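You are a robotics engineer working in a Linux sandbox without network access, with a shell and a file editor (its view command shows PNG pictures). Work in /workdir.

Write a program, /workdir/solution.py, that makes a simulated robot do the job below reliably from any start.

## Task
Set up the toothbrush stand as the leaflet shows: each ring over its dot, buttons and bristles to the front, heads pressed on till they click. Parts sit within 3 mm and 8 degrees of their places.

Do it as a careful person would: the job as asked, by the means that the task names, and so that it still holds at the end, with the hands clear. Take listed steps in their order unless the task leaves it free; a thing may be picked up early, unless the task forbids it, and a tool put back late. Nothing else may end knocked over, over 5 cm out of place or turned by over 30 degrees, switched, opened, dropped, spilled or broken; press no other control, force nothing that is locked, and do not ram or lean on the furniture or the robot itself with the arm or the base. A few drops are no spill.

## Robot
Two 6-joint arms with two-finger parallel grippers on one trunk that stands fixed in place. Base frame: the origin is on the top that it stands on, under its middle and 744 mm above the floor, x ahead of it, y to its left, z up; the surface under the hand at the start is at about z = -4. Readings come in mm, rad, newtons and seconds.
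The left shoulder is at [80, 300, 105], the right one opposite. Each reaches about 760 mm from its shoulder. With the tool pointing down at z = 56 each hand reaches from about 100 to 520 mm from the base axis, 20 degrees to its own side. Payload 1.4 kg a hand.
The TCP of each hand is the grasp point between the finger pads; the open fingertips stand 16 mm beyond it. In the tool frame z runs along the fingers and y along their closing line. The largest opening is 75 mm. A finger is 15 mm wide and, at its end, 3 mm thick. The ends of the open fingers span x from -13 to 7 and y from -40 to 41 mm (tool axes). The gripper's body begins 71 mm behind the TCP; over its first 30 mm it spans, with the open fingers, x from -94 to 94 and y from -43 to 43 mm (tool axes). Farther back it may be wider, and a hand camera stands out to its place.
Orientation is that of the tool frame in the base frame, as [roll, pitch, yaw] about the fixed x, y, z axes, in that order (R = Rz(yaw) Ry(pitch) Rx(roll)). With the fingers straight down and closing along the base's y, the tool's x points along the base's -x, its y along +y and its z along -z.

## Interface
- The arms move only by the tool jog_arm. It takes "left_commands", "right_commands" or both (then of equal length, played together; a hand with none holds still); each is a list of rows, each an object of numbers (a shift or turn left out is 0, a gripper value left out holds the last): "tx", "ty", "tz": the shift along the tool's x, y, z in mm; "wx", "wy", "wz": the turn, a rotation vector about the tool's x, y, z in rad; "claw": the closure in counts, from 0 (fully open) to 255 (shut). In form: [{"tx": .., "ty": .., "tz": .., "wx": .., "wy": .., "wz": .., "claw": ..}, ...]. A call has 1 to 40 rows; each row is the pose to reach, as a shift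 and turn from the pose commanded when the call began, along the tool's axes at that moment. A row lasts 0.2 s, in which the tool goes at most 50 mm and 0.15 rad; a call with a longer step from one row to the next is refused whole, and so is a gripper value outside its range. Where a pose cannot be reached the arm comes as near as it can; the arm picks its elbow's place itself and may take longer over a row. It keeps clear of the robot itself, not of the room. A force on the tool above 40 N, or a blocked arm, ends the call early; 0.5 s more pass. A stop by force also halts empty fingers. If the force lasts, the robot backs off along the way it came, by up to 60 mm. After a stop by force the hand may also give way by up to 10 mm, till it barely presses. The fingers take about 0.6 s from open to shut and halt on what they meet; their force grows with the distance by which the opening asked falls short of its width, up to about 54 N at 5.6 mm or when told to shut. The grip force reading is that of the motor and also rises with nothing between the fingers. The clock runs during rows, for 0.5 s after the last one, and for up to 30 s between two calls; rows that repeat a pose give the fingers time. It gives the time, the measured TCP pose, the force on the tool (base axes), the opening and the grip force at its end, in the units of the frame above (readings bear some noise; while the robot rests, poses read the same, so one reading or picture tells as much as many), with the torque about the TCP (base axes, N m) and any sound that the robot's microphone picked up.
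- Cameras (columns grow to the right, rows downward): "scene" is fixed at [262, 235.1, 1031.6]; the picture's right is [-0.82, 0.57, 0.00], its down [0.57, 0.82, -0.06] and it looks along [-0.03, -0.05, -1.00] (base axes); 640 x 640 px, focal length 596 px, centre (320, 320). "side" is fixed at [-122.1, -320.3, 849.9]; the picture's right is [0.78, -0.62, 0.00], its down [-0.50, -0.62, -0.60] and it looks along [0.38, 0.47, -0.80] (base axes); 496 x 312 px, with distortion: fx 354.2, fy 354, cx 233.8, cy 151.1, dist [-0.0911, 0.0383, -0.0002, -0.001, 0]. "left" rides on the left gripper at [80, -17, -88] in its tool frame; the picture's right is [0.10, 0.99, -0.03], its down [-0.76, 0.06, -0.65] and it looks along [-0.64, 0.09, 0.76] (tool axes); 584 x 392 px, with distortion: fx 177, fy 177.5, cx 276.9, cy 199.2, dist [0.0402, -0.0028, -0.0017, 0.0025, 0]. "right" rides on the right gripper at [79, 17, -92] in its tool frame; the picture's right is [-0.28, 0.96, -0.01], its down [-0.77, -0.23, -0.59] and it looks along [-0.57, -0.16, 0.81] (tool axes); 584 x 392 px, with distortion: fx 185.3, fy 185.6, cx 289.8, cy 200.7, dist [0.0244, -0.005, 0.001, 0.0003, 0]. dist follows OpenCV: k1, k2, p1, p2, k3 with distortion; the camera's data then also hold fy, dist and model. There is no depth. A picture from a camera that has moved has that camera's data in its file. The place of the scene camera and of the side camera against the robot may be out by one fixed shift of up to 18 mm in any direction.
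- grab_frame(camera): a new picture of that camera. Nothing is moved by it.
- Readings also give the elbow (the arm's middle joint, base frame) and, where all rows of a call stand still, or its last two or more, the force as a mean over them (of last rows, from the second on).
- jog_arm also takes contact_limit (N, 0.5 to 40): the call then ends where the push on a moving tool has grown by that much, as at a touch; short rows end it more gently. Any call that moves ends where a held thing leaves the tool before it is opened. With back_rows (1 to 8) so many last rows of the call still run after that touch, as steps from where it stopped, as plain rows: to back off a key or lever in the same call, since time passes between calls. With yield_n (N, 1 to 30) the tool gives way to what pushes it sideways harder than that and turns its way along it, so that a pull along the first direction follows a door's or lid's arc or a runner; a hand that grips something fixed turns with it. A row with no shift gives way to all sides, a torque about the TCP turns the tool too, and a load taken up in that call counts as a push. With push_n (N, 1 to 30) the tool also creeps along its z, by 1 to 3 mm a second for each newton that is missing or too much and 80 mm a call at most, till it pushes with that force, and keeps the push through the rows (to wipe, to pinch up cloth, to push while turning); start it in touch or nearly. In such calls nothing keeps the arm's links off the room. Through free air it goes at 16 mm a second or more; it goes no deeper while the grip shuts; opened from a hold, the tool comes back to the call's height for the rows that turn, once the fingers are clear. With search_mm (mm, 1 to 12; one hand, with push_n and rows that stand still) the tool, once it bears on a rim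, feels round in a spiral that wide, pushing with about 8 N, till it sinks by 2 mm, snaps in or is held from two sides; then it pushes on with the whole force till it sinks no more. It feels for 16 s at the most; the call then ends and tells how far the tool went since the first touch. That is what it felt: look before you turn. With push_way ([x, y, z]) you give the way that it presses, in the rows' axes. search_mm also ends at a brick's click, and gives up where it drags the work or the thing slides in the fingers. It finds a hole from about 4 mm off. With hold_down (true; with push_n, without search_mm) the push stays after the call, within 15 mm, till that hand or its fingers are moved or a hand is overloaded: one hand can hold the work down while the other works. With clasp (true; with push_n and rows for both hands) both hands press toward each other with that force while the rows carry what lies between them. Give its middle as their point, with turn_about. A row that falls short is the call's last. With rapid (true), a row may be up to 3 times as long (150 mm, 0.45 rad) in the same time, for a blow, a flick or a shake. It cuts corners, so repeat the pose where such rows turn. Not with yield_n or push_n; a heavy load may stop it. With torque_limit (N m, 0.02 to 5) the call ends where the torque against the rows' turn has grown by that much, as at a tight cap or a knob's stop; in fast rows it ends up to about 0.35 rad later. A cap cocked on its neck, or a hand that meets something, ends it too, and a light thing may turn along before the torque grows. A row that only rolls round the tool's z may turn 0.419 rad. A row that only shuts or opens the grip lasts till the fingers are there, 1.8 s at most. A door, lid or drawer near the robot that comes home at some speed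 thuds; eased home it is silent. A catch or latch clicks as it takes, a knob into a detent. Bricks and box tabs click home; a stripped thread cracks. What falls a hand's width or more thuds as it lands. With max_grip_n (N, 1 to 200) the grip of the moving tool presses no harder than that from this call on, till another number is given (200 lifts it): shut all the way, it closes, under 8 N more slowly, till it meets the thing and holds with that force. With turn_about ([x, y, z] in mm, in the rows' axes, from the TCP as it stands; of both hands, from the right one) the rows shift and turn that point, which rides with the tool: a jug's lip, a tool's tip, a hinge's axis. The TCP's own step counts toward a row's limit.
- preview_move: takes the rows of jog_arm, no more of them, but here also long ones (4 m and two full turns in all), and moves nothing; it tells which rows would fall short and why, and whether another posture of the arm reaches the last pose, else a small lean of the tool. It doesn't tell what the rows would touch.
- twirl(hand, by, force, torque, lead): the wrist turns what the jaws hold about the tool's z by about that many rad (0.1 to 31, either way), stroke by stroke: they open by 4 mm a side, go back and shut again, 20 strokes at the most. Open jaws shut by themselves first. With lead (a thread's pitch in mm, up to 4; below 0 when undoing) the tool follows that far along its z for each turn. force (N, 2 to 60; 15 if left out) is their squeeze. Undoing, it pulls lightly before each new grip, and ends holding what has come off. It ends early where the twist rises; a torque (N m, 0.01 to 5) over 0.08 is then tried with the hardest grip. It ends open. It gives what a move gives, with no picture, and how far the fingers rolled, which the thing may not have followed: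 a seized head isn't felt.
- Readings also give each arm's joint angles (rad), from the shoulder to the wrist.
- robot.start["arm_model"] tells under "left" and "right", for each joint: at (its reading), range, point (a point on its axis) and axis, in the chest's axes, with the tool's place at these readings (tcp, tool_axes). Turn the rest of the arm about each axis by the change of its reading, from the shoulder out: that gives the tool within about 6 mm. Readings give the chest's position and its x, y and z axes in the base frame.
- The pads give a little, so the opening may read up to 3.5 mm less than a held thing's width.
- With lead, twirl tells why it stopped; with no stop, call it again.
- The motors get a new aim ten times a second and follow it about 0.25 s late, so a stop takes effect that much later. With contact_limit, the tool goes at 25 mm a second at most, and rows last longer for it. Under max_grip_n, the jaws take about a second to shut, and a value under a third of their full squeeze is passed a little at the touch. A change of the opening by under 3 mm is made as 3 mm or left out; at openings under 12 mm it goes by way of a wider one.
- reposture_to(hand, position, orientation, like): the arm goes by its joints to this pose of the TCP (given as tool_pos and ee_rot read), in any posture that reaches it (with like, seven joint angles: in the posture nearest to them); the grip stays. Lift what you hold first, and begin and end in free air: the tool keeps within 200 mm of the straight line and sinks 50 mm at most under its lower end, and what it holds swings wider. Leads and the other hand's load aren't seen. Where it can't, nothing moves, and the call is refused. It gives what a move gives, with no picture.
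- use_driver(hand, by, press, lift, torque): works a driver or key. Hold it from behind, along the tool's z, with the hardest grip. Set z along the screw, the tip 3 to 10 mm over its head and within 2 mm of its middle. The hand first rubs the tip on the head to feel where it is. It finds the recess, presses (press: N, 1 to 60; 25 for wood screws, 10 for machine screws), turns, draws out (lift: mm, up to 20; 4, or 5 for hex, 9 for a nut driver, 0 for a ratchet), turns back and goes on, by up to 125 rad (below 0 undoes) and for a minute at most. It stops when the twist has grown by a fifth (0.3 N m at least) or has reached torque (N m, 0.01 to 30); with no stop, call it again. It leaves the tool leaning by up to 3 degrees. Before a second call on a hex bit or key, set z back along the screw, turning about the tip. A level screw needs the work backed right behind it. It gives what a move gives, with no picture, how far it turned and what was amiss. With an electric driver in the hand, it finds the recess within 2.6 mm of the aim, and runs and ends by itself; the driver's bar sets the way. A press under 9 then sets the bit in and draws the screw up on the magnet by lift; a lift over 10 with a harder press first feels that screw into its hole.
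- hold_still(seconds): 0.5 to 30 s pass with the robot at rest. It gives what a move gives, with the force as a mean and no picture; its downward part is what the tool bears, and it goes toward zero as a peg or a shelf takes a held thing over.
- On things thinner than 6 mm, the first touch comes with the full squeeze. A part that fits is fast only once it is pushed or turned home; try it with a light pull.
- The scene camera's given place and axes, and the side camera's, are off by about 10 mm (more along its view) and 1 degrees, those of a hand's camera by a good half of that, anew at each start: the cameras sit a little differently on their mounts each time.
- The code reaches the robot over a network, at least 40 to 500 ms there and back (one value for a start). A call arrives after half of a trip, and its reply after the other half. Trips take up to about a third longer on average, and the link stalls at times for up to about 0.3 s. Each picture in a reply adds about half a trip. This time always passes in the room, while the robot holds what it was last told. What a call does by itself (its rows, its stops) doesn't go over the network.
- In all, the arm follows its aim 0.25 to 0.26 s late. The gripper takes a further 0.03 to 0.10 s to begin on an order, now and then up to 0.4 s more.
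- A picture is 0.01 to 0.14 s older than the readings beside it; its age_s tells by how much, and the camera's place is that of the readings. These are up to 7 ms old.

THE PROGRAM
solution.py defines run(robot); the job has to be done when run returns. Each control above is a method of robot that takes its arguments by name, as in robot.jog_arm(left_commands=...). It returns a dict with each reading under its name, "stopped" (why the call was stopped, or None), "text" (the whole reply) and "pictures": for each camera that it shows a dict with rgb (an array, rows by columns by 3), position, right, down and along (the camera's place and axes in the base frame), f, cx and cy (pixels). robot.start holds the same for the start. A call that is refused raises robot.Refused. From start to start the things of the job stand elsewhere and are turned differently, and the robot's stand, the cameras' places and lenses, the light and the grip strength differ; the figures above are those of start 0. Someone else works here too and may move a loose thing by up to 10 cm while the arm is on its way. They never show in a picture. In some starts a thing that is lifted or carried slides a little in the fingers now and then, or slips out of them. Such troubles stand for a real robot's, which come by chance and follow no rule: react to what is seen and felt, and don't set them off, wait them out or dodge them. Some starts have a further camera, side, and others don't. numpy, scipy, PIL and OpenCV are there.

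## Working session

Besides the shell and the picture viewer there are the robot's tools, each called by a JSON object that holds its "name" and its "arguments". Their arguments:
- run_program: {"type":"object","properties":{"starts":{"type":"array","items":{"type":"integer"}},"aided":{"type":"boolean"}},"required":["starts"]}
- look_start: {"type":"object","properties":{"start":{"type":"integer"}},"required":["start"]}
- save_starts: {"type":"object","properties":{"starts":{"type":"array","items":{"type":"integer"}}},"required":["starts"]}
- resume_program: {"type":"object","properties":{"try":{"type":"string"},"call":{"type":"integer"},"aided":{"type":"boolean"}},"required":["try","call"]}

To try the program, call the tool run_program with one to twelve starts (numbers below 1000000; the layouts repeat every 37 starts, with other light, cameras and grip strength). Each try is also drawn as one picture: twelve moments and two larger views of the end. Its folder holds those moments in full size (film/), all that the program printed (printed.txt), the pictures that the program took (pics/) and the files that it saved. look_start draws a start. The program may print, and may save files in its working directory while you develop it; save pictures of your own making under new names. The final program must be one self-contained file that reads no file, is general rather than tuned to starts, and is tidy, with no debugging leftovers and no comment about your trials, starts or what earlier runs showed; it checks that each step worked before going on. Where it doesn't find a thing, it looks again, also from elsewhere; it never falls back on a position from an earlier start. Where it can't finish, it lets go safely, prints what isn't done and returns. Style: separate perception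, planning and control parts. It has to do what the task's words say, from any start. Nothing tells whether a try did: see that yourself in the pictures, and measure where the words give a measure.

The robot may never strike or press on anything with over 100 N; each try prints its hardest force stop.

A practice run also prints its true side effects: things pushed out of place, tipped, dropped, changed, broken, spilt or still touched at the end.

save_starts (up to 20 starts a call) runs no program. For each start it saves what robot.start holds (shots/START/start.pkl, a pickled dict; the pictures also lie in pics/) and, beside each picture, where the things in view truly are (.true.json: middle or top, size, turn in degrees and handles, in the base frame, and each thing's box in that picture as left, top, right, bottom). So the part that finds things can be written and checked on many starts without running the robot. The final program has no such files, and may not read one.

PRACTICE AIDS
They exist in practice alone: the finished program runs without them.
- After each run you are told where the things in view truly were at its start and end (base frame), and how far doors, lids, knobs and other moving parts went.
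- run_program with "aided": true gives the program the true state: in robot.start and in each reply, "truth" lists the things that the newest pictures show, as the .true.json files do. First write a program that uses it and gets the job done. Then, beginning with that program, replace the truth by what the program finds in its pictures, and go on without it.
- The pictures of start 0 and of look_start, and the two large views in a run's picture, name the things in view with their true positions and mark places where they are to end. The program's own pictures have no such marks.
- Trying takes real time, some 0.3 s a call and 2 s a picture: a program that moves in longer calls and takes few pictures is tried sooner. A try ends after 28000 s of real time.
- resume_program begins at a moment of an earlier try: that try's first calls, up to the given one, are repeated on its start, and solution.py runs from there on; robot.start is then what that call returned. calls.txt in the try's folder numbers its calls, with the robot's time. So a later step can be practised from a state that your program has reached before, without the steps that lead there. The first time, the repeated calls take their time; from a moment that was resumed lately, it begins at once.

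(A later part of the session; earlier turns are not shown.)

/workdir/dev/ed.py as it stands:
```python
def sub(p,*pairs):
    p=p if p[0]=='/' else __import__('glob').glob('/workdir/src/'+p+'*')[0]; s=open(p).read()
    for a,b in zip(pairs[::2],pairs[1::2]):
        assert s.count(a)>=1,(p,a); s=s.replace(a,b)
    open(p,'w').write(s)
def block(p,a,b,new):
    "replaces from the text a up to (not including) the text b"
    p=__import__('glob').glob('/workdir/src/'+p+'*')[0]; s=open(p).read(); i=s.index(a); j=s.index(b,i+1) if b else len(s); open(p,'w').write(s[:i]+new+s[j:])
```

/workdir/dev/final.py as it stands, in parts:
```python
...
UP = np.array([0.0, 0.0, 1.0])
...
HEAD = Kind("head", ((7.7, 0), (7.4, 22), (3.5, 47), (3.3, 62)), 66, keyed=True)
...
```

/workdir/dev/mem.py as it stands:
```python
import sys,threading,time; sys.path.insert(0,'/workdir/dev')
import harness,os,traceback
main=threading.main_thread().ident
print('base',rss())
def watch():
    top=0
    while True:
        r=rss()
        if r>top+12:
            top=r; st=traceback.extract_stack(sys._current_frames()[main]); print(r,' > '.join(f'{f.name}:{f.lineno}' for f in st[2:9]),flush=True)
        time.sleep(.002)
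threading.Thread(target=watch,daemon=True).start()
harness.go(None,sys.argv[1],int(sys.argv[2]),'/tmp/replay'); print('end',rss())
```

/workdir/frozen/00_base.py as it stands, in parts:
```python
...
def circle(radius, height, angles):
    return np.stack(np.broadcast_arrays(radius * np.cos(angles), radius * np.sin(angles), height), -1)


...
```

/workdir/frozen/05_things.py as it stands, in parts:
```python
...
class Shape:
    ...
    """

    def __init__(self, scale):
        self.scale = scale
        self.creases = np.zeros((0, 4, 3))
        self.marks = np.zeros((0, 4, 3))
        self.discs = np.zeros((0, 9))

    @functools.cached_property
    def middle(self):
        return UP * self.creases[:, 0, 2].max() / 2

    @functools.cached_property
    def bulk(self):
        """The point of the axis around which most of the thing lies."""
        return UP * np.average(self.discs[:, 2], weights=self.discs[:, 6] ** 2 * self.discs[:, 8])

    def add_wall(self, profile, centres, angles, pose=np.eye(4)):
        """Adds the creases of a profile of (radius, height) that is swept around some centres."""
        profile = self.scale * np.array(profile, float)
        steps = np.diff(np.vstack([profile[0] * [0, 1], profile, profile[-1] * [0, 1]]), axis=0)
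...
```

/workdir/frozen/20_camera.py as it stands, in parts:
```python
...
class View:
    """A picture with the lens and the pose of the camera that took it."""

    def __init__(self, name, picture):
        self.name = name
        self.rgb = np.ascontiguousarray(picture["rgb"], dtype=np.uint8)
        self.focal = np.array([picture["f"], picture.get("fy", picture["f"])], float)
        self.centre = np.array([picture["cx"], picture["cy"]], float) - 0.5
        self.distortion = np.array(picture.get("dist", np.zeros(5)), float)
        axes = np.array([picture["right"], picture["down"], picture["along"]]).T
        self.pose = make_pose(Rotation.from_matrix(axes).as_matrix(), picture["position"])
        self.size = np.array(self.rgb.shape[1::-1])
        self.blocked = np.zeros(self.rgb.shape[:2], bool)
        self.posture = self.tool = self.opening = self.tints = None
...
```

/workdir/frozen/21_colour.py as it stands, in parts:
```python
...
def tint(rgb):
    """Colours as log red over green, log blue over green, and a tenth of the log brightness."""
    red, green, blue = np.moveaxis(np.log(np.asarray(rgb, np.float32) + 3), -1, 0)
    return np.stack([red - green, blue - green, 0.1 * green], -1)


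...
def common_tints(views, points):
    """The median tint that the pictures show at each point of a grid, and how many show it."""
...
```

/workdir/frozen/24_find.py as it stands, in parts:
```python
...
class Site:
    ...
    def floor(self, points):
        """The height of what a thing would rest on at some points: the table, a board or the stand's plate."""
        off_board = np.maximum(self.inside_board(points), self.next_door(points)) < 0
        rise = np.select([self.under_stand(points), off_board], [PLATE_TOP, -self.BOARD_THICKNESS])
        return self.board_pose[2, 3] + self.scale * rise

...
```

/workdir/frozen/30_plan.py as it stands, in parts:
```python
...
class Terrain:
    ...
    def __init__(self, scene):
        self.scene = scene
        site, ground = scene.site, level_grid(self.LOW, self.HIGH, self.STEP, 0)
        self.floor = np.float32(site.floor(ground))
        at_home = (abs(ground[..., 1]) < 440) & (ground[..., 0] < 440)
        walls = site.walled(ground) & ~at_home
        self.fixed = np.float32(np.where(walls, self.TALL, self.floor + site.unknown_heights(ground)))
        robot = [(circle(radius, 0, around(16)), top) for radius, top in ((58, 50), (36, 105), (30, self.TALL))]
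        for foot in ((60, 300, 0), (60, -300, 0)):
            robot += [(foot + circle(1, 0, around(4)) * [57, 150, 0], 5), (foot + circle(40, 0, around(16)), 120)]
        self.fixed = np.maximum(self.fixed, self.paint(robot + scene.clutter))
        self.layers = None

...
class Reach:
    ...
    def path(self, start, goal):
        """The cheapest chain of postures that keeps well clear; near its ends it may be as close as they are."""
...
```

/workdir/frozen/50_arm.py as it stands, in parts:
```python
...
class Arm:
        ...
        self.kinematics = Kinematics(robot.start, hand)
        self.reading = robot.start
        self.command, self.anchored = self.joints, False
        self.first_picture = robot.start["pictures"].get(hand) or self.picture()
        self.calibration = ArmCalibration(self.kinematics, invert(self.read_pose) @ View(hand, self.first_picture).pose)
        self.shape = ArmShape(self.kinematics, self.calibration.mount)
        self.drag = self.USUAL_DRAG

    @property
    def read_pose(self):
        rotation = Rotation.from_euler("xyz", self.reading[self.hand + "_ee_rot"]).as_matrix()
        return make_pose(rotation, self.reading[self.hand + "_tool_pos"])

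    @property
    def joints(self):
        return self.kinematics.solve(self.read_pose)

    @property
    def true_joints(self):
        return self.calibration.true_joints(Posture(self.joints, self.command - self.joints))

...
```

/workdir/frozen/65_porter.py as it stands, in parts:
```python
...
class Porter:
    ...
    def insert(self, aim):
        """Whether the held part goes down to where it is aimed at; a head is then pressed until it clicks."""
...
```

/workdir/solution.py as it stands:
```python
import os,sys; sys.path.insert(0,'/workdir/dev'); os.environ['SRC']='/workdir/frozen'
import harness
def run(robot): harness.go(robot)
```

```bash
cd /workdir; grep -n "overview" src/60_scout.py src/55* src/5*.py src/70_job.py 2>/dev/null | tail -n +14; grep -n "force" src/*.py; sed -n 115,125p src/24_find.py; grep -n "overhead" src/24_find.py; grep -n -A4 "def opening" src/32_grips.py; cat dev/ed.py
```

```text
src/60_scout.py:74:        scene.refit(self.overview)
src/60_scout.py:76:        scene.map_clutter(self.overview, apply(motion, landmarks))
src/60_scout.py:80:        debug("survey", self.overview, scene, *scene.parts)
src/60_scout.py:200:        guesses = scene.guesses(views, level_grid(spot[:2] - 150, spot[:2] + 150, 2.5, 0), self.overview)
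src/50_arm.py:45:    def force(self):
src/50_arm.py:46:        return np.array(self.reading[self.hand + "_wrist_force"])
src/50_arm.py:182:            debug("   press", push, self.force, depth, clicked)
src/65_porter.py:34:        debug("at grip", [self.scout.glance()], self.scene, part, miss, arm.force)
src/65_porter.py:38:        debug("gripped", arm.opening, self.hold.width, arm.force)
src/65_porter.py:94:            debug("   lower", height, miss, arm.force)
        return ~self.far_off(points) & (self.next_door(points) < 15)

    def unknown_heights(self, points):
        """How high things may stand outside the work area: next door they are low at the edge and tall at the back."""
        depth, behind = self.next_door(points) - 14, -190 - unapply(self.board_pose, points)[..., 0]
        next_door = np.minimum(2.2 * depth, 125) + 3 * np.maximum(behind, 0)
        return np.select([depth > -14 * (behind > 0), self.far_off(points)], [next_door, 130], -np.inf)


def best_views(views, point, count):
    seeing = [view for view in views if open_to_view(view, point + circle(8, 0, around(4)), ()).sum() > 2]
361:    overhead = functools.cache(lambda level: [common_tints(group, ground + level * UP) for group in (views, earlier) if group])
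367:        (tints, counts), *before = overhead(min((8, 24, 64, 110), key=lambda level: abs(level - height)))
def sub(p,*pairs):
    p=p if p[0]=='/' else __import__('glob').glob('/workdir/src/'+p+'*')[0]; s=open(p).read()
    for a,b in zip(pairs[::2],pairs[1::2]):
        assert s.count(a)>=1,(p,a); s=s.replace(a,b)
    open(p,'w').write(s)
def block(p,a,b,new):
    "replaces from the text a up to (not including) the text b"
    p=__import__('glob').glob('/workdir/src/'+p+'*')[0]; s=open(p).read(); i=s.index(a); j=s.index(b,i+1) if b else len(s); open(p,'w').write(s[:i]+new+s[j:])
```

```bash
cd /workdir; sed -n 290,420p src/24_find.py; sed -n 1715,1722p dev/final.py; sed -n 90,260p src/60_scout.py
```

```text
def tuft_points(part, view):
    """Rows of points across that side of a head's tufts which a picture shows, and how squarely it is seen."""
    sight = unit(unapply(part.pose, view.eye) - part.shape.scale * BRUSH_HEIGHT * UP)
    rows = circle(5.0, np.linspace(3.6, 7.8, 6)[:, None], np.arctan2(sight[1], -sight[2]) + np.linspace(-1, 1, 25))
    return part.shape.scale * (rows @ rot_y(np.pi / 2).T + BRUSH_HEIGHT * UP), 1 - sight[0] ** 2


def find_bristles(part, views):
    """A head turned about its axis to where close-ups show the most stripes on its tufts."""
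    choices, strength = [turned_on_axis(part, angle) for angle in around(72)], np.zeros(72)
    for (k, choice), view in itertools.product(enumerate(choices), views):
        points, worth = tuft_points(choice, view)
        grey = view.sample(view.tints, view.project(apply(choice.pose, points)))[..., 2].mean(0)
        strength[k] += worth * max(abs(np.diff(grey)).sum() - 2 * np.ptp(grey), 0)
    return choices[ndimage.gaussian_filter1d(strength, 3, mode="wrap").argmax()]


def follow_bristles(part, views):
    """A head turned a little, so that its brush runs along the stripes between the tufts."""
    turns = np.linspace(-0.35, 0.35, 71)
    strength = np.zeros(len(turns))
    for view in views:
        points, worth = tuft_points(part, view)
        middle = points.mean((0, 1))
        points = apply(part.pose, middle + (points - middle).reshape(-1, 3) @ rot_z(-turns))
        grey = view.sample(view.levels, view.project(points))[..., 0].reshape(len(turns), 6, 25)
        strength += worth * (np.diff(grey.mean(1)) ** 2).mean(1)
    return turned_on_axis(part, turns[ndimage.gaussian_filter1d(strength, 5).argmax()])


def resting_freedom(part, shift=3.0):
    """The likely errors of a part that rests on the floor."""
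    freedom = np.diag([shift, shift, 0.7, 0, 0, 0.3 * (part.lying or part.kind.keyed)])
    if part.lying:
        freedom[3:, 3] = 0.3 * part.kind.keyed * part.pose[:3, 2]
        freedom[3:, 4] = 0.02 * np.cross(UP, part.pose[:3, 2])
    return freedom


def sharpen(part, views, palette, others, freedom):
    """A part fitted to the edges in some pictures, and scored by its edges and its colour."""
    reach = max([3.0] + [min(2.2 / view.pixel_size(part.middle), 5) for view in views])
    fit = fit_outline(part.shape, part.pose, views, freedom, others, reach)
    part = replace(part, pose=fit.pose, support=fit.support)
    return replace(part, contrast=colour_contrast(part, views, palette, others)[0])


def fit_part(part, views, palette, others, freedom):
    """A part fitted to some pictures; where it has a front, that is found anew."""
    if part.kind.keyed:
        part = face_forward(sharpen(part, views, palette, others, freedom), views, others)
    return sharpen(part, views, palette, others, freedom)


def find_blobs(kind, colour, palette, tints, background, step):
    """On a grid, how much each point is the very middle of a patch of a colour against a background."""
    patch = cv2.GaussianBlur(tints, (0, 0), 0.4 * kind.radius / step)
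    blobs = cv2.GaussianBlur(np.float32(palette.contrast(colour, patch, background)), (0, 0), 0.5 * kind.radius / step)
    blobs -= cv2.GaussianBlur(blobs, (0, 0), 2.0 * kind.radius / step)
    return blobs * (blobs == ndimage.maximum_filter(blobs, int(2 * kind.radius / step) | 1))


def find_parts(wanted, views, palette, site, known, ground, earlier=()):
    """Looks over a grid of the floor for loose parts of some kinds and colours; the likeliest come first.

    They may stand out from their surroundings, or from what earlier pictures show there.
    """
    step, found = ground[1, 0, 0] - ground[0, 0, 0], []
    ground = np.dstack([ground[..., :2], site.floor(ground)])
    overhead = functools.cache(lambda level: [common_tints(group, ground + level * UP) for group in (views, earlier) if group])
    free = np.all([site.in_work_area(ground)]
                  + [norm(ground[..., :2] - part.middle[:2]) > part.kind.radius for part in known], 0)
    for (kind, colour), lying in itertools.product(dict.fromkeys(wanted), (False, True)):
        model = Part(kind, colour, part_shape(kind, site.scale), site.pose)
        height = 1.3 * kind.radius if lying else kind.plainest
        (tints, counts), *before = overhead(min((8, 24, 64, 110), key=lambda level: abs(level - height)))
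        backgrounds = [cv2.GaussianBlur(tints, (0, 0), 2.0 * kind.radius / step)]
        backgrounds += [cv2.GaussianBlur(old, (0, 0), 0.4 * kind.radius / step) for old, _ in before]
        guesses = []
        for background in backgrounds:
            blobs = find_blobs(kind, colour, palette, np.where(counts[..., None] > 0, tints, background), background, step)
            peaks = (blobs > 0.1) & free & ~site.looks_like(colour, ground)
            for spot in ground[peaks][np.argsort(-blobs[peaks])][:10 if lying else 40]:
                near = best_views(views, spot + 0.6 * height * UP, 8)
                guesses.append((align_by_colour(model, spot, lying, near, palette, known), near))
        for guess, near in sorted(guesses, key=lambda row: -row[0].contrast)[:8]:
            if guess.contrast > 0.15:
                found.append(fit_part(guess, near, palette, known, resting_freedom(guess)))
    return sorted(found, key=lambda part: -part.score)
    def __init__(self, part, height, depth, play):
        scale, (radii, heights) = part.shape.scale, np.transpose(part.kind.profile)
        self.widths_above = 2 * scale * np.interp(height + np.arange(70) / scale, heights, radii)
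        self.point, self.width = height * scale * UP, self.widths_above[0]
        self.opening = play + (self.width + 2 if part.kind is HEAD and part.lying else 2 * max(part.kind.radius * scale, 9.5))
        rotations = rot_z(BEARINGS) @ rot_y(np.pi - LEANS)[:, None]
        self.grips = make_pose(rotations, self.point - depth * rotations[..., 2])
        x, _, z = np.moveaxis(apply_all(invert(self.grips[:, 0]), part.shape.rims().reshape(-1, 3)), 2, 0)
        """A picture of a ball around a target, from near a wanted direction but not from those of earlier ones."""
        def liking(offsets):
            directions = unit(offsets)
            repeats = sum(np.maximum(directions @ unit(view.eye - target) - 0.6, 0) for view in earlier)
            return 1.5 * abs(np.log(norm(offsets) / distance)) + 2 * (1 - directions @ wanted) + 4 * repeats

        rig, choices = self.rig, []
        for hand, arm in rig.arms.items():
            cost, joints = rig.reach(arm).viewpoint(arm.lens(), arm.true_joints, target, size, liking, self.LOWEST)
            choices.append((cost + 0.5 * (arm is not rig.arm), hand, joints))
        cost, hand, joints = min(choices, key=lambda choice: choice[0])
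        if joints is None:
            raise Trouble("no camera can get a clear view")
        rig.use(hand)
        rig.travel(joints)
        return self.glance()

    def look_around(self, target, size, directions, earlier=(), distance=110.0):
        views = []
        for wanted in directions:
            views.append(self.look_at(target, size, unit(wanted), [*earlier, *views], distance))
        return views

    def close_ups(self, part, earlier=()):
        """Two pictures of a part from different sides, chosen to show which way it faces."""
        target, size, directions = part.middle, part.shape.middle[2] + 8, [UP, UP]
        if part.kind is HANDLE:
            target, size, directions = apply(part.pose, 95 * UP), 55, [part.pose[:3, 0] * [1, 1, 0] + 0.6 * UP] * 2
        elif part.kind is HEAD:
            target, size = apply(part.pose, 50 * UP), 32
        elif part.kind is COVER and part.lying:
            directions = [0.7 * UP + end * part.pose[:3, 2] for end in (1, -1)]
        return self.look_around(target, size, directions, earlier, 150 if part.kind is CUP else 110)

    def examine(self, part, fit, least=Scene.LIKELY):
        """Fits a part to close-ups, with more of them in doubt. A part that they do not show counts as lost."""
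        views, others = [], self.scene.others(part)
        neighbours = [other for other in others if other not in self.scene.on_stand() and not other.overlaps(part)]
        for needed in (max(Scene.SURE - 0.05, least), least):
            views += self.close_ups(part, views)
            debug("examine", views, self.scene, part)
            fresh = self.scene.refine(fit(views), views, others)
            debug("   found", fresh)
            if fresh.score > needed and not any(map(fresh.overlaps, neighbours)):
                return fresh
        self.lose(part)
        raise Trouble(f"the {part} is not where it should be")

    def study(self, part, least=Scene.LIKELY):
        """Looks closely at a loose part."""
        fresh = self.examine(part, lambda views: self.scene.settle_on_floor(part, views, self.scene.parts), least)
        shift = part.middle - fresh.middle
        part.pose = shifted(fresh.pose, 0.3 * shift * (norm(shift) < 3))

    def inspect(self, part, seat):
        """Looks closely at a part that was put in a seat."""
        part.pose = self.examine(part, lambda views: self.scene.fit_at_seat(part, seat, views)).pose

    def lose(self, part):
        self.scene.forget(part)
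        self.lost.append(part)

    def suspect(self, view):
        """Notes the loose parts that a picture does not show in their places."""
        settled = self.suspects + self.cleared + self.scene.on_stand()
        self.suspects += [part for part in self.scene.out_of_place(view) if part not in settled]

    def watch(self):
        """Checks, from where the hand is, that no loose part has been moved."""
        view = self.glance()
        debug("watch", [view], self.scene)
        self.suspect(view)
        if self.suspects:
            raise Trouble(f"the {self.suspects[0]} seems to have been moved")

    def study_suspects(self):
        while self.suspects:
            self.cleared.append(self.suspects.pop())
            if self.cleared[-1] in self.scene.parts:
                with contextlib.suppress(Trouble):
                    self.study(self.cleared[-1])

    def catch_up(self):
        """Looks after the parts that seem to have moved, and for those that were lost."""
        self.study_suspects()
        while self.lost:
            part = self.lost.pop()
            self.search((part.kind, part.colour), part.middle, 250)

    def confirm(self, guesses, least):
        """Takes the best of some guesses for parts, where close-ups bear them out; returns the weaker ones."""
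        guesses = sorted(guesses, key=lambda guess: -guess.score)
        strong = [guess for guess in guesses if guess.score > least]
        for guess in itertools.islice(filter(self.scene.is_new, strong), 5):
            debug("   guess", guess)
            self.scene.parts.append(guess)
            try:
                self.study(guess, Scene.SURE)
            except Trouble:
                self.scene.forget(guess)
                self.lost = [part for part in self.lost if part is not guess]
        return guesses[len(strong):]

    def scan(self, spot, earlier):
        """Adds two pictures of a spot to some earlier ones; returns the latest, and the guesses that they allow."""
        scene = self.scene
        views = earlier[-6:] + self.look_around(spot, 70, [UP] * 2, earlier[-2:], 190)
        self.suspect(views[-1])
        self.study_suspects()
        debug("search", views, scene, spot.round())
        guesses = scene.guesses(views, level_grid(spot[:2] - 150, spot[:2] + 150, 2.5, 0), self.overview)
        return views, [scene.reconsider(guess, best_views(views, guess.middle, 4), scene.parts)
                       for guess in guesses if guess.score > 0.12 and not self.rig.terrain.buries(guess)]

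    def search(self, sort, near, radius):
        """Looks ever farther around a point, until no part of some sort is missing."""
        site, views, doubtful = self.scene.site, [], []
        offsets = level_grid((-960, -960), (961, 961), 160, 0).reshape(-1, 3)
        spots = near + np.array(sorted(offsets[norm(offsets) < radius], key=norm))
        spots[:, 2] = site.floor(spots) + 10
        spots = spots[site.in_work_area(spots) & (spots[:, 0] > -60) & (spots[:, 0] < 620)]
        for spot in [*spots[:1], *spots]:
            if sort not in self.scene.missing():
                return
            with contextlib.suppress(Trouble):
                views, guesses = self.scan(spot, views)
                doubtful += self.confirm(guesses, Scene.SURE + 0.12)
        self.confirm(doubtful, Scene.LIKELY + 0.1)

    def locate_stand(self):
        """Finds out whether the stand has moved."""
        scene, site = self.scene, self.scene.site
        views = self.look_around(site.spot(40 * UP)[:3, 3], 100, [UP] * 4, distance=260)
        debug("stand", views, scene)
        fit = scene.fit_stand(views, site.pose[:3, 3], doubt=5)
        found = find_stand(views, scene.palette) if fit.support < 0.5 else None
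        if found:
            scene.move_stand(found.pose)
            fit = scene.fit_stand(views, site.pose[:3, 3], doubt=5)
        debug("   stand", fit.support, (fit.pose @ site.pose - site.pose)[:3, 3])
        if fit.support >= 0.5:
            scene.move_stand(fit.pose @ site.pose)
        self.rig.terrain = Terrain(scene)
        self.cleared.append(site)
```

```bash
cd /workdir; cat src/26_scene.py
```

```text
# ======================================================================================
# Perception: what is known of the work place
# ======================================================================================

class Scene:
    """The site, the parts found so far, and whatever else stands around."""

    SURE, LIKELY, FAINT = 0.5, 0.3, 0.2

    def __init__(self, site, palette):
        self.site, self.palette = site, palette
        self.kit = ([(CUP, "mint")] * 2 + [(HANDLE, "white")] * 3 + [(HEAD, "white")] * 3 + [(COVER, "blue")] * 3
                    + [(RING, colour) for colour in site.dot_colours])
        self.parts, self.refuted, self.clutter = [], [], []

    def others(self, part):
        return [other for other in self.parts if other is not part]

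    def missing(self):
        wanted = list(self.kit)
        for part in self.parts:
            wanted.remove((part.kind, part.colour))
        return wanted

    def on_stand(self, without=None):
        return [part for part in self.others(without) if self.site.under_stand(part.middle)]

    def forget(self, part):
        if part in self.parts:
            self.parts.remove(part)
            self.refuted.append(part)

    def is_new(self, guess):
        """Whether a guess is of a missing sort, leaves room for the known parts, and has not twice proved wrong."""
        errors = sum(old.kind is guess.kind and norm(old.middle - guess.middle) < 10 for old in self.refuted)
        return ((guess.kind, guess.colour) in self.missing() and errors < 2
                and not self.site.looks_like(guess.colour, guess.middle)
                and not any(guess.overlaps(part) for part in self.parts))

    def guesses(self, views, ground, earlier=()):
        """Where, over a grid of the floor, some pictures might show missing parts; the likeliest come first."""
        found = find_parts(self.missing(), views, self.palette, self.site, self.parts, ground, earlier)
        for guess in filter(self.is_new, found):
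            yield self.settle_on_floor(guess, best_views(views, guess.middle, 8), self.parts)

    def discover(self, views):
        """Adds the missing parts that the pictures show for sure, and returns the doubtful guesses."""
        doubtful, count = [], len(self.parts)
        middle = self.site.pose[1, 3]
        for guess in self.guesses(views, level_grid((-110, middle - 600), (640, middle + 600), 3, 0)):
            if guess.score > self.LIKELY:
                (self.parts if guess.score > self.SURE else doubtful).append(guess)
        return self.discover(views) if self.missing() and len(self.parts) > count else doubtful

    def settle_on_floor(self, part, views, others):
        """The best of the ways in which a part can rest where it was seen: either end up, or lying either way."""
        others = [other for other in others if not other.overlaps(part)]
        choices = []
        for way in ways_round(part):
            axis = way.pose[:3, 2]
            turn = lying_turn(way.kind, heading(axis)) if way.lying else rot_x(np.pi * (axis[2] < 0))
            way = replace(way, pose=resting_pose(way, turn, np.r_[way.middle[:2], self.site.floor(way.middle)]))
            choices.append(fit_part(way, views, self.palette, others, resting_freedom(way)))
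        return max(choices, key=lambda choice: choice.score - 0.1 * (choice.pose[2, 2] < -0.7))

    def reconsider(self, fit, views, others):
        """A doubtful fit, or a clearly better one that lies a little aside or leans on something."""
        if fit.score > self.SURE + 0.1:
            return fit
        size = np.sqrt(fit.kind.radius * max(fit.shape.middle[2], fit.kind.radius))
        aside = align_freely(fit, views, self.palette, others, (6, 6, 0), 0)
        fits = [(0, fit), (0.03, fit_part(aside, views, self.palette, others, resting_freedom(aside)))]
        for start in ways_round(fit)[:1 + fit.lying]:
            leaning = align_freely(start, views, self.palette, others, 0.7 * size, 0.2)
            leaning = fit_part(leaning, views, self.palette, others, np.diag([2, 2, 2, 0.05, 0.05, 0.05]))
            fits.append((0.03, self.settle_on_floor(leaning, views, others)))
            if abs(leaning.pose[2, 2]) < np.cos(0.12) and self.site.height_of(leaning) > -4:
                fits.append((0.15, leaning))
        return max(fits, key=lambda row: row[1].score - row[0])[1]

    def refine(self, fit, views, others):
        """A fit to close-ups, thought over, and turned as a cover's mouth or an upright head's bristles show."""
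        fit = self.reconsider(fit, views, others)
        if fit.kind is COVER and fit.lying:
            return find_mouth(fit, views)
        if fit.kind is not HEAD or fit.lying:
            return fit
        fit = sharpen(find_bristles(fit, views), views, self.palette, others, np.diag([1, 1, 0.5, 0, 0, 0.03]))
        return follow_bristles(fit, views)

    def levelling(self, views):
        """The small turn of all that was seen which makes the floor level and the handles plumb."""
        centre = self.site.pose[:3, 3]
        rows = [[0, 1 / 0.005, 0, 0], [0, 0, 1 / 0.003, 0]]
        for part in self.parts:
            sway = 0.03 * (part.kind is HANDLE and not part.lying)
            pose = fit_outline(part.shape, part.pose, best_views(views, part.middle, 12),
                               np.diag([3, 3, 3, sway, sway, 0.1]), self.others(part), 2.5).pose
            rise = self.site.height_of(replace(part, pose=pose))
            rows.append(np.r_[1, (part.middle - centre)[:2], rise] / 0.7)
            if sway:
                rows += list(np.c_[np.eye(3)[1:], -pose[:2, 2]] / 0.004)
        rows, weights = np.array(rows), np.ones((len(rows), 1))
        for _ in range(5):
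            plane = np.linalg.lstsq(weights * rows[:, :3], weights * rows[:, 3:])[0]
            weights = (1 + (rows[:, :3] @ plane - rows[:, 3:]) ** 2 / 4) ** -0.5
        return turned_about(centre, [-plane[2, 0], plane[1, 0], 0])

    def refit(self, views):
        site = self.site
        site.pose = site.board_pose = fit_outline(site.shape, site.pose, best_views(views, site.pose[:3, 3], 14),
                                                  np.diag([2, 2, 2, 0, 0, 0.02]), reach=2).pose
        self.parts = [self.settle_on_floor(part, best_views(views, part.middle, 8), self.parts) for part in self.parts]

    def out_of_place(self, view):
        """The parts that a picture should show plainly, but does not."""
        gone = []
        for part in self.parts:
            points = apply(part.pose, part.shape.outline(unapply(part.pose, view.eye), marks=False)[0])
            if (view.pixel_size(part.middle) < 1.8 and len(points) > 5
                    and open_to_view(view, points, self.others(part)).mean() > 0.6
                    and sharpen(part, [view], self.palette, self.others(part), 2 * np.eye(6, 3)).score < self.FAINT):
                gone.append(part)
        return gone

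    def fit_at_seat(self, part, seat, views):
        """The best fit of a part that is in its seat, or stuck at some height over it."""
        others, freedom = self.others(part), np.diag([1, 1, 1.5, 0.005, 0.005, 0.2 * part.kind.keyed])
        home = replace(part, pose=make_pose(rot_z(heading(part.pose[:3, 0])), seat[:3, 3]))
        if part.kind is HANDLE:
            home = face_forward(home, views, others)
        fits = [sharpen(replace(home, pose=shifted(home.pose, rise * UP)), views, self.palette, others, freedom)
                for rise in (0, 9, 18)]
        return max(fits, key=lambda fit: fit.score + 0.07 * (fit is fits[0]))

    def fit_in_hand(self, part, view, pivot, slides=(0,), swings=(0,)):
        """The best fit of a held part that has slid down by one of some ways, and swung about the pads."""
        hinge, others = view.tool[:3, 1], self.others(part)
        turns = (0.03 * hinge, 0.015 * np.cross(hinge, UP), 0.1 * part.kind.keyed * part.pose[:3, 2])
        freedom = np.column_stack([np.eye(6, 3) * [1, 1, 2]]
                                  + [np.r_[np.cross(turn, part.middle - pivot), turn] for turn in turns])
        fits = [(sharpen(replace(part, pose=turned_about(pivot, swing * hinge) @ shifted(part.pose, -slide * UP)),
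                         [view], self.palette, others, freedom), swing) for slide in slides for swing in swings]
        return max(fits, key=lambda row: row[0].support + 0.4 * row[0].contrast - 0.2 * abs(row[1]))[0]

    def fit_stand(self, views, pivot, held=None, doubt=1.3):
        """Fits the stand with all that is on it; the pose of the fit is its motion."""
        return fit_outline(Group(self.site, self.on_stand(held)), np.eye(4), views,
                           np.diag([doubt, doubt, 1.3, 0.003, 0.003, doubt / 400]), [held] * bool(held), 2 + doubt, pivot)

    def move_stand(self, pose):
        """Takes the stand, with all that is on it, to a new place on the board."""
        level = make_pose(rot_z(heading(pose[:3, 0])), np.r_[pose[:2, 3], self.site.pose[2, 3]])
        motion = level @ invert(self.site.pose)
        for thing in self.on_stand() + [self.site]:
            thing.pose = motion @ thing.pose

    def map_clutter(self, views, landmarks):
        """Notes, as outlines with heights, the leaflet, the board's holders and pegs, and other things nearby."""
        site, level = self.site, self.site.pose[2, 3]
        local = unapply(site.pose, landmarks)
        loose = np.array([norm(landmarks[:, :2] - part.middle[:2]) < 45 for part in self.parts]).any(0)
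        raised = (local[:, 2] > 15) & ~loose
        behind = raised & (site.inside_board(landmarks) > 0) & (local[:, 0] < -190)
        self.clutter = [(point + circle(35, 0, around(8)), point[2] + 15)
                        for point in landmarks[raised & ~site.in_work_area(landmarks) & ~behind]]
        self.clutter += [(part.middle + circle(20, 0, around(12)), level + 13) for part in self.parts
                         if part.kind is HANDLE and not part.lying]
        corner = np.array([site.board_edges[0], site.board_edges[2], 0])
        pegs = corner + site.scale * (PEGS_FROM_BOARD_CORNER[:, None] + circle(*PEG_SIZE, around(8)))
        self.clutter += [(peg, peg[0, 2]) for peg in apply(site.board_pose, pegs)]
        slope, foot = stats.siegelslopes(local[behind, 0], local[behind, 2])
        sheet = local[behind & (abs(local[:, 0] - foot - slope * local[:, 2]) < 5)]
        left, right = sheet[:, 1].min() - 35, sheet[:, 1].max() + 35
        for height in np.arange(0, sheet[:, 2].max() + 30, 6):
            strip = itertools.product((foot + slope * height, foot + slope * height - 150), (left, right), (0,))
            self.clutter.append((apply(site.pose, list(strip)), level + height + 6))
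        ground = level_grid((-110, site.pose[1, 3] - 660), (640, site.pose[1, 3] + 660), 6, level + 15)
        tints, counts = common_tints(views, ground)
        cloth = ndimage.binary_opening((self.palette.likeness("blue", tints) > 0.5) & (counts > 0), iterations=4)
        depths = 6 * ndimage.distance_transform_edt(cloth)
        self.clutter += [(point + circle(5, 0, around(4)), level + min(15 + depth, 60))
                         for point, depth in zip(ground[cloth], depths[cloth])]
```

```bash
cd /workdir; sed -n 36,50p src/50_arm.py; cat > /tmp/e.py <<'E'
import sys; sys.path.insert(0,'/workdir/dev')
from ed import *
block('30','        self.floor = np.float32(site.floor(ground))','        robot = [(circle(radius',
'''        self.floor, walled, unknown = (np.float32([measure(row) for row in ground])
                                       for measure in (site.floor, site.walled, site.unknown_heights))
        at_home = (abs(ground[..., 1]) < 440) & (ground[..., 0] < 440)
        self.fixed = np.float32(np.where(walled * ~at_home, self.TALL, self.floor + unknown))
''')
sub('24','''    overhead = functools.cache(lambda level: [common_tints(group, ground + level * UP) for group in (views, earlier) if group])
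''','''    groups = [views, earlier] if earlier else [views]
    overhead = functools.cache(lambda level: [common_tints(group, ground + level * UP) for group in groups])
''')
sub('32','''        self.opening = play + (self.width + 2 if part.kind is HEAD and part.lying else 2 * max(part.kind.radius * scale, 9.5))
''','''        passage = self.width + 2 if part.kind is HEAD and part.lying else 2 * max(part.kind.radius * scale, 9.5)
        self.opening = passage + play
''')
sub('50','''    @property
    def force(self):
        return np.array(self.reading[self.hand + "_wrist_force"])

''','')
E
python /tmp/e.py; echo "Arm.force=property(lambda s:np.array(s.reading[s.hand+'_wrist_force']))" >> dev/lib.py; python dev/build.py; python dev/mem.py 028_start26 100 | tail -8
```

```text
    @property
    def tool(self):
        return self.calibration.tool_at(self.true_joints)

    @property
    def opening(self):
        return self.reading[self.hand + "_gripper_width"]

    @property
    def force(self):
        return np.array(self.reading[self.hand + "_wrist_force"])

    def picture(self):
        return self.robot.grab_frame(camera=self.hand)["pictures"][self.hand]

unused []
undefined []
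lines 2769 long []
322 run:150 > survey:65 > calibrate:30 > calibrate_arms:261 > match_features:168
335 run:150 > survey:66 > find_site:47 > __init__:27 > level_grid:73
349 run:150 > survey:68 > discover:52 > guesses:44 > find_parts:368 > <lambda>:362 > common_tints:78
363 run:150 > survey:68 > discover:52 > guesses:44 > find_parts:368 > <lambda>:362 > common_tints:78
377 run:150 > survey:68 > discover:52 > guesses:44 > find_parts:368 > <lambda>:362 > common_tints:80
390 run:150 > survey:68 > discover:52 > guesses:44 > find_parts:368 > <lambda>:362 > common_tints:80
calls 76 cpu 42 real 41 mem 401
end 329
```

```bash
cd /workdir; sed -n 1,40p src/00_base.py; cat src/50_arm.py
```

```text
"""Sets up the toothbrush stand: handles, rings, heads, covers and cups, in the leaflet's order.

Lengths are in mm and angles in rad. A pose is a 4x4 matrix in the base frame.
"""
import contextlib
import copy
import functools
import itertools
import re
from dataclasses import dataclass, replace

import cv2
import numpy as np
from scipy import ndimage, stats
from scipy.linalg import block_diag
from scipy.sparse import coo_matrix
from scipy.sparse.csgraph import connected_components, dijkstra
from scipy.spatial import ConvexHull
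from scipy.spatial.transform import Rotation

HANDS = ("left", "right")
UP = np.array([0.0, 0.0, 1.0])
CHANCE = np.random.default_rng(0)


class Trouble(Exception):
    """A step did not work out."""


# ======================================================================================
# Geometry
# ======================================================================================

def axis_turn(axis, angle):
    """Rotation matrices about a coordinate axis; the angle may be an array."""
    angle = np.asarray(angle, float)
    i, j = (axis + 1) % 3, (axis + 2) % 3
    out = np.zeros(angle.shape + (3, 3))
    out[..., axis, axis] = 1
    out[..., i, i] = out[..., j, j] = np.cos(angle)


# ======================================================================================
# Control: the arms
# ======================================================================================

class Arm:
    """Moves one soft arm. Tool poses that go in and out are true ones, not those of the motors."""

    ROWS_PER_CALL = 40
    USUAL_DRAG = 1e-3 * np.array([[6, 9, 12, 11, 10, 8], [-6, -10, -13, -14, -10, -8]])

    def __init__(self, robot, hand):
        self.robot, self.hand = robot, hand
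        self.kinematics = Kinematics(robot.start, hand)
        self.reading = robot.start
        self.command, self.anchored = self.joints, False
        self.first_picture = robot.start["pictures"].get(hand) or self.picture()
        self.calibration = ArmCalibration(self.kinematics, invert(self.read_pose) @ View(hand, self.first_picture).pose)
        self.shape = ArmShape(self.kinematics, self.calibration.mount)
        self.drag = self.USUAL_DRAG

    @property
    def read_pose(self):
        rotation = Rotation.from_euler("xyz", self.reading[self.hand + "_ee_rot"]).as_matrix()
        return make_pose(rotation, self.reading[self.hand + "_tool_pos"])

    @property
    def joints(self):
        return self.kinematics.solve(self.read_pose)

    @property
    def true_joints(self):
        return self.calibration.true_joints(Posture(self.joints, self.command - self.joints))

    @property
    def tool(self):
        return self.calibration.tool_at(self.true_joints)

    @property
    def opening(self):
        return self.reading[self.hand + "_gripper_width"]

    def picture(self):
        return self.robot.grab_frame(camera=self.hand)["pictures"][self.hand]

    def clouds(self, joints=None):
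        """The arm as convex clouds of points, in its present posture or another."""
        joints = self.true_joints if joints is None else joints
        pieces = self.shape.whole(joints, self.calibration.tool_at(joints), self.opening)
        return [apply(pose, hull.rim) for hull, pose in pieces]

    def lens(self):
        """What the camera can see past the fingers, in the tool's frame."""
        view = View(self.hand, self.first_picture)
        view.pose = self.calibration.mount
        view.block([apply(pose, hull.rim) for hull, pose in self.shape.hand(np.eye(4), self.opening)], 3)
        return view

    def anchor(self, commands=()):
        """Makes the commanded pose known, by asking outright for one of some motor postures or the present one."""
        self.command, self.anchored = self.joints, False
        for command in [*commands, self.joints]:
            pose = self.kinematics.pose(command)
            with contextlib.suppress(self.robot.Refused):
                self.reading = self.robot.reposture_to(
                    hand=self.hand, position=pose[:3, 3].tolist(), like=self.reading[self.hand + "_joint angles"],
                    orientation=Rotation.from_matrix(pose[:3, :3]).as_euler("xyz").tolist())
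                self.command, self.anchored = command, True
                return

    def rows_for(self, commands, opening=None):
        steps = invert(self.kinematics.pose(self.command)) @ self.kinematics.pose(commands)
        claw = {} if opening is None else {"claw": float(np.clip((76 - opening) / 0.3, 0, 255))}
        return {self.hand + "_commands": [dict(zip(("tx", "ty", "tz", "wx", "wy", "wz"), row), **claw)
                                          for row in np.hstack([steps[:, :3, 3], rot_log(steps[:, :3, :3])]).tolist()]}

    def accepts(self, postures):
        """Whether the robot would let the arm into some postures, coming from above."""
        commands = self.calibration.motor_joints(np.array(postures))
        stops = [self.command, np.r_[self.command[0], READY[1:]], np.r_[commands[0, 0], READY[1:]], commands[0]]
        way = np.vstack([np.linspace(first, last, 12)[1:] for first, last in itertools.pairwise(stops)])
        try:
            reply = self.robot.preview_move(**self.rows_for(np.vstack([way, commands])))
        except self.robot.Refused:
            return False
        short = re.search(r"fall short: row ([\d, ]+)", reply["text"])
        return not short or int(short[1].split(",")[-1]) <= len(way)

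    def play(self, commands, opening=None, **options):
        """Sends motor postures, one a row."""
        for first in range(0, len(commands), self.ROWS_PER_CALL):
            way = np.array([self.command, *commands[first:first + self.ROWS_PER_CALL]])
            try:
                self.reading = self.robot.jog_arm(**self.rows_for(way[1:], opening), **options)
            except self.robot.Refused as refusal:
                raise Trouble(f"a move of the {self.hand} arm was refused: {refusal}") from None
            self.command = way[-1]
            reasons = [text for key, text in self.reading.items() if text and (key == "stopped" or "out of reach" in key)]
            if reasons:
                reached = norm((way - self.joints) * Reach.LEVERS).argmin()
                self.anchor(way[max(reached - 1, 0)::-1][:2])
                raise Trouble(f"the {self.hand} arm was stopped: {reasons[0]}")

    def rows_between(self, first, last, stride):
        """Postures from one to another, so spaced that the tool goes one stride in each row."""
        poses = self.kinematics.pose(np.linspace(first, last, 9))
        steps = invert(poses[:-1]) @ poses[1:]
        length = 8 * np.maximum(norm(steps[:, :3, 3]), 330 * norm(rot_log(steps[:, :3, :3]))).max()
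        return list(np.linspace(first, last, int(max(length, 250 * abs(last - first).max()) / stride) + 2)[1:])

    def command_for(self, target, motion):
        """The motor command that brings the true joints to a target against their friction."""
        share = np.clip(0.5 + motion / 0.003, 0, 1)
        pull = share * self.drag[0] + (1 - share) * self.drag[1]
        return 2 * target - self.calibration.true_joints(Posture(target, pull)) + pull

    def follow(self, waypoints, stride=35.0, pause=0):
        """Moves through true joint postures, and learns the joints' friction from where it ends."""
        here, command, rows = self.true_joints, self.command, []
        for target in waypoints:
            motion, here = target - here, target
            rows += [command] * pause * bool(rows) + self.rows_between(command, self.command_for(target, motion), stride)
            command = rows[-1]
        self.play(rows + [command] * 3)
        surprise = np.clip(self.command - self.joints - self.drag, -0.012, 0.012) * [motion > 0.004, motion < -0.004]
        self.drag = self.USUAL_DRAG * np.clip((self.drag + 0.4 * surprise) / self.USUAL_DRAG, 0.25, 1.7)

    def settle(self, tool, point=(0, 0, 0), tolerance=0.8, tries=7):
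        """Nudges the tool until a point that rides with it is where the tool pose asks; returns the miss."""
        for left in range(tries, -1, -1):
            miss = norm((apply(self.tool, point) - apply(tool, point)) * [1, 1, 0.7])
            turn = norm(rot_log(self.tool[:3, :3].T @ tool[:3, :3]))
            if not left or max(miss, 50 * turn) < tolerance or miss > 5 and left < tries - 1:
                return miss
            self.glide(tool)
            tolerance *= 1.15

    def glide(self, tool, stride=12.0, point=(0, 0, 0)):
        """Moves to a tool pose so that a point that rides with the tool goes straight."""
        rider = make_pose(position=point)
        here, there = self.tool @ rider, tool @ rider
        length = max(norm(there[:3, 3] - here[:3, 3]), 150 * norm(rot_log(here[:3, :3].T @ there[:3, :3])))
        poses = blend(here, there, np.linspace(0, 1, int(length / 12) + 2)[1:]) @ invert(rider)
        waypoints = self.calibration.joints_for(poses)
        if self.calibration.slack(waypoints).min() < 0:
            raise Trouble(f"a straight move is out of the {self.hand} arm's reach")
        self.follow(waypoints, stride)

    def set_opening(self, opening=None, **options):
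        """Moves the fingers; with no opening given, they are only given the time to come to rest."""
        try:
            self.play([self.command] * 3, opening, **options)
        except Trouble:
            self.anchor()
            self.play([self.command] * 3, opening, **options)

    def press_down(self, tool, most):
        """Bears down harder and harder over a tool pose until something clicks or gives way, then eases off.

        Returns whether the click came, and how far the tool sank.
        """
        trim, push, depth, clicked, easing = np.zeros(6), 3.0, -np.inf, False, False
        while push > -3:
            torques = self.kinematics.bearing(self.true_joints, max(push, 0))
            bent = self.true_joints + 0.7 * self.calibration.sag * torques
            height = self.calibration.tool_at(bent)[2, 3] - tool[2, 3]
            error = self.calibration.joints_for(shifted(tool, height * UP)) - bent
            easing |= not np.isfinite(error).all()
            trim += 0.6 * np.nan_to_num(error)
            try:
                self.play([self.joints + np.nan_to_num(error) + trim - torques / self.kinematics.STIFFNESS] * 2)
            except Trouble:
                easing = True
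            clicked |= any(sound in str(self.reading.get("heard")) for sound in ("snap", "click"))
            depth = depth if easing else max(depth, -height)
            easing |= clicked or push >= most or depth > 1.5 * SNAP_TRAVEL
            debug("   press", push, self.force, depth, clicked)
            push += -4 if easing else 3
        return clicked, depth


class Rig:
    """Both arms. One works at a time, while the other waits folded over its own foot."""

    NARROW, ARM_GAP = 14.0, 112.0

    def __init__(self, robot):
        self.arms = {hand: Arm(robot, hand) for hand in HANDS}
        self.arm = self.arms["left"]
        self.berths = {hand: READY for hand in HANDS}
        self.terrain = None
        self.held, self.grip = None, None

    def other(self, arm):
        return self.arms[HANDS[arm.hand == "left"]]

    def unfold(self):
        """Lifts the hands from where they start, and folds the arms."""
        for arm in self.arms.values():
            position = arm.tool[:3, 3]
            outward = unit((position - arm.kinematics.base) * [1, 1, 0])
            tipped = turned_about(position, 0.55 * np.cross(outward, UP)) @ arm.tool
            arm.glide(shifted(tipped, (255 - position[2]) * UP), stride=20)
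            arm.anchor()
            arm.set_opening(self.NARROW)
            arm.follow([np.r_[arm.true_joints[0], READY[1:]], READY], stride=45)

    def look(self):
        arm = self.arm
        view = View(arm.hand, arm.picture())
        joints = arm.kinematics.solve(view.pose @ invert(arm.calibration.stated_mount))
        view.posture, view.opening = Posture(joints, arm.command - joints), arm.opening
        view.pose = arm.calibration.tool_at(arm.calibration.true_joints(view.posture)) @ arm.calibration.mount
        self.mask(view, 2)
        return view

    def mask(self, view, margin):
        """Marks where the robot shows in a picture."""
        arm = self.arms[view.name]
        view.tool = view.pose @ invert(arm.calibration.mount)
        own = arm.shape.hand(view.tool, view.opening) + arm.shape.limbs(arm.calibration.true_joints(view.posture))
        view.block([apply(pose, hull.rim) for hull, pose in own] + self.other(arm).clouds(), margin)

    def reach(self, arm, without=(), opening=None):
        """What an arm can do among the known things, with what it holds, while the other arm is in its berth."""
        parts = [part for part in self.terrain.scene.parts if part not in (*without, self.held)]
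        load = None
        if self.held not in (None, *without) and arm is self.arm:
            load = unapply(self.grip, self.held.shape.rims().reshape(-1, 3))
        other, padding = self.other(arm), circle(self.ARM_GAP, self.ARM_GAP, around(8))[:, None]
        clouds = [np.vstack(cloud + padding) for cloud in other.clouds(self.berths[other.hand])]
        return Reach(arm.calibration, arm.shape, self.terrain.with_things(parts, clouds), opening or arm.opening, load)

    def track_held(self):
        if self.held:
            self.held.pose = self.arm.tool @ invert(self.grip)

    def travel(self, joints):
        arm = self.arm
        arm.follow(self.reach(arm).path(arm.true_joints, joints), 25 if self.held else 38, pause=1)
        if not arm.anchored:
            arm.anchor()

    def choose_berths(self):
        """Turns each folded arm aside, as far as no wall is near."""
        for hand, arm in self.arms.items():
            postures = np.linspace(ASIDE, READY, 5) * MIRRORS[hand]
            self.berths[hand] = postures[np.minimum(self.reach(arm).clearance(postures), 22).argmax()]
            self.arm = arm
            self.park()

    def park(self):
        berth = self.berths[self.arm.hand]
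        if abs(self.arm.true_joints - berth).max() > 0.05:
            self.travel(berth)

    def use(self, hand):
        if hand != self.arm.hand:
            self.park()
            self.arm = self.arms[hand]
            self.arm.anchor([self.arm.command])
        return self.arm
```

```bash
cd /workdir; grep -n "\.tints\|\.levels\|balance" src/*.py
```

```text
src/20_camera.py:20:        self.posture = self.tool = self.opening = self.tints = None
src/21_colour.py:34:    def balance(self, view):
src/21_colour.py:35:        view.tints = tint(cv2.GaussianBlur(view.rgb, (0, 0), 0.6)) - self.white[view.name]
src/21_colour.py:82:        layer[seen] = view.sample(view.tints, pixels, cv2.INTER_LINEAR)[seen]
src/22_edges.py:17:    strips = view.sample(view.levels, np.hstack([line + side * along[:, None] for side in (-0.8, 0, 0.8)]))
src/24_find.py:201:            contrast = palette.contrast(part.colour, *np.hsplit(view.sample(view.tints, pixels), 2))
src/24_find.py:257:        grey = 1000 * view.sample(view.tints, view.project(apply(cover.pose, points))[None])[0, :, 2]
src/24_find.py:280:        step = np.subtract(*view.sample(view.tints, view.project(points)).reshape(2, 5, 72, 3).mean(1))
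src/24_find.py:304:        grey = view.sample(view.tints, view.project(apply(choice.pose, points)))[..., 2].mean(0)
src/24_find.py:317:        grey = view.sample(view.levels, view.project(points))[..., 0].reshape(len(turns), 6, 25)
src/60_scout.py:42:            palette.balance(view)
src/60_scout.py:85:        self.scene.palette.balance(view)
```

```bash
cd /workdir; cp -r src /tmp/src_028; cat > /tmp/e.py <<'E'
import sys; sys.path.insert(0,'/workdir/dev')
from ed import *
sub('20','self.opening = self.tints = None','self.opening = self.white = None',
'''    @functools.cached_property
    def levels(self):
        """The picture with its shadows stretched, for finding edges."""
        return 22 * np.sqrt(self.rgb.astype(np.float32) + 12)
''','''    @property
    @functools.lru_cache(KEPT_READY)
    def levels(self):
        """The picture with its shadows stretched, for finding edges."""
        return cv2.LUT(self.rgb, 22 * np.sqrt(np.arange(256, dtype=np.float32) + 12))

    @functools.lru_cache(KEPT_READY)
    def tints_against(self, white):
        return tint(cv2.GaussianBlur(self.rgb, (0, 0), 0.6)) - np.float32(white)

    @property
    def tints(self):
        return self.tints_against(self.white)
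''','''took it."""

''','''took it."""

    KEPT_READY = 12

''')
sub('21','view.tints = tint(cv2.GaussianBlur(view.rgb, (0, 0), 0.6)) - self.white[view.name]','view.white = tuple(self.white[view.name])')
E
python /tmp/e.py; python dev/build.py; python dev/mem.py 028_start26 100 | tail -8; python dev/mem.py 028_start25 1000 | tail -4
```

```text
unused []
undefined []
lines 2780 long []
214 run:150 > survey:56 > find_site:43 > find_stand:146 > find_plates:132 > common_tints:81 > shows:54
229 run:150 > survey:56 > find_site:43 > find_stand:146 > find_plates:132 > common_tints:82 > tints:78
243 run:150 > survey:56 > find_site:47 > __init__:27 > level_grid:73 > full:387
267 run:150 > survey:56 > find_site:47 > __init__:27 > level_grid:73
280 run:150 > survey:65 > calibrate:30 > calibrate_arms:272 > match_features:179
293 run:150 > survey:68 > discover:52 > guesses:44 > find_parts:368 > <lambda>:362 > common_tints:81
calls 76 cpu 47 real 46 mem 301
end 277
325 run:150 > survey:68 > discover:52 > guesses:44 > find_parts:368 > <lambda>:362 > common_tints:78
[599] The toothbrush stand is set up.
calls 599 cpu 133 real 129 mem 331
end 314
```

```bash
cd /workdir; python dev/build.py go; grep -c debug solution.py; python -c "import solution; print('ok')"; df -h /workdir | tail -1; du -sh runs
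```

```text
unused []
undefined []
lines 2780 long []
0
ok
/dev/vda        252G   22G   61G  27% /
18G	runs
```

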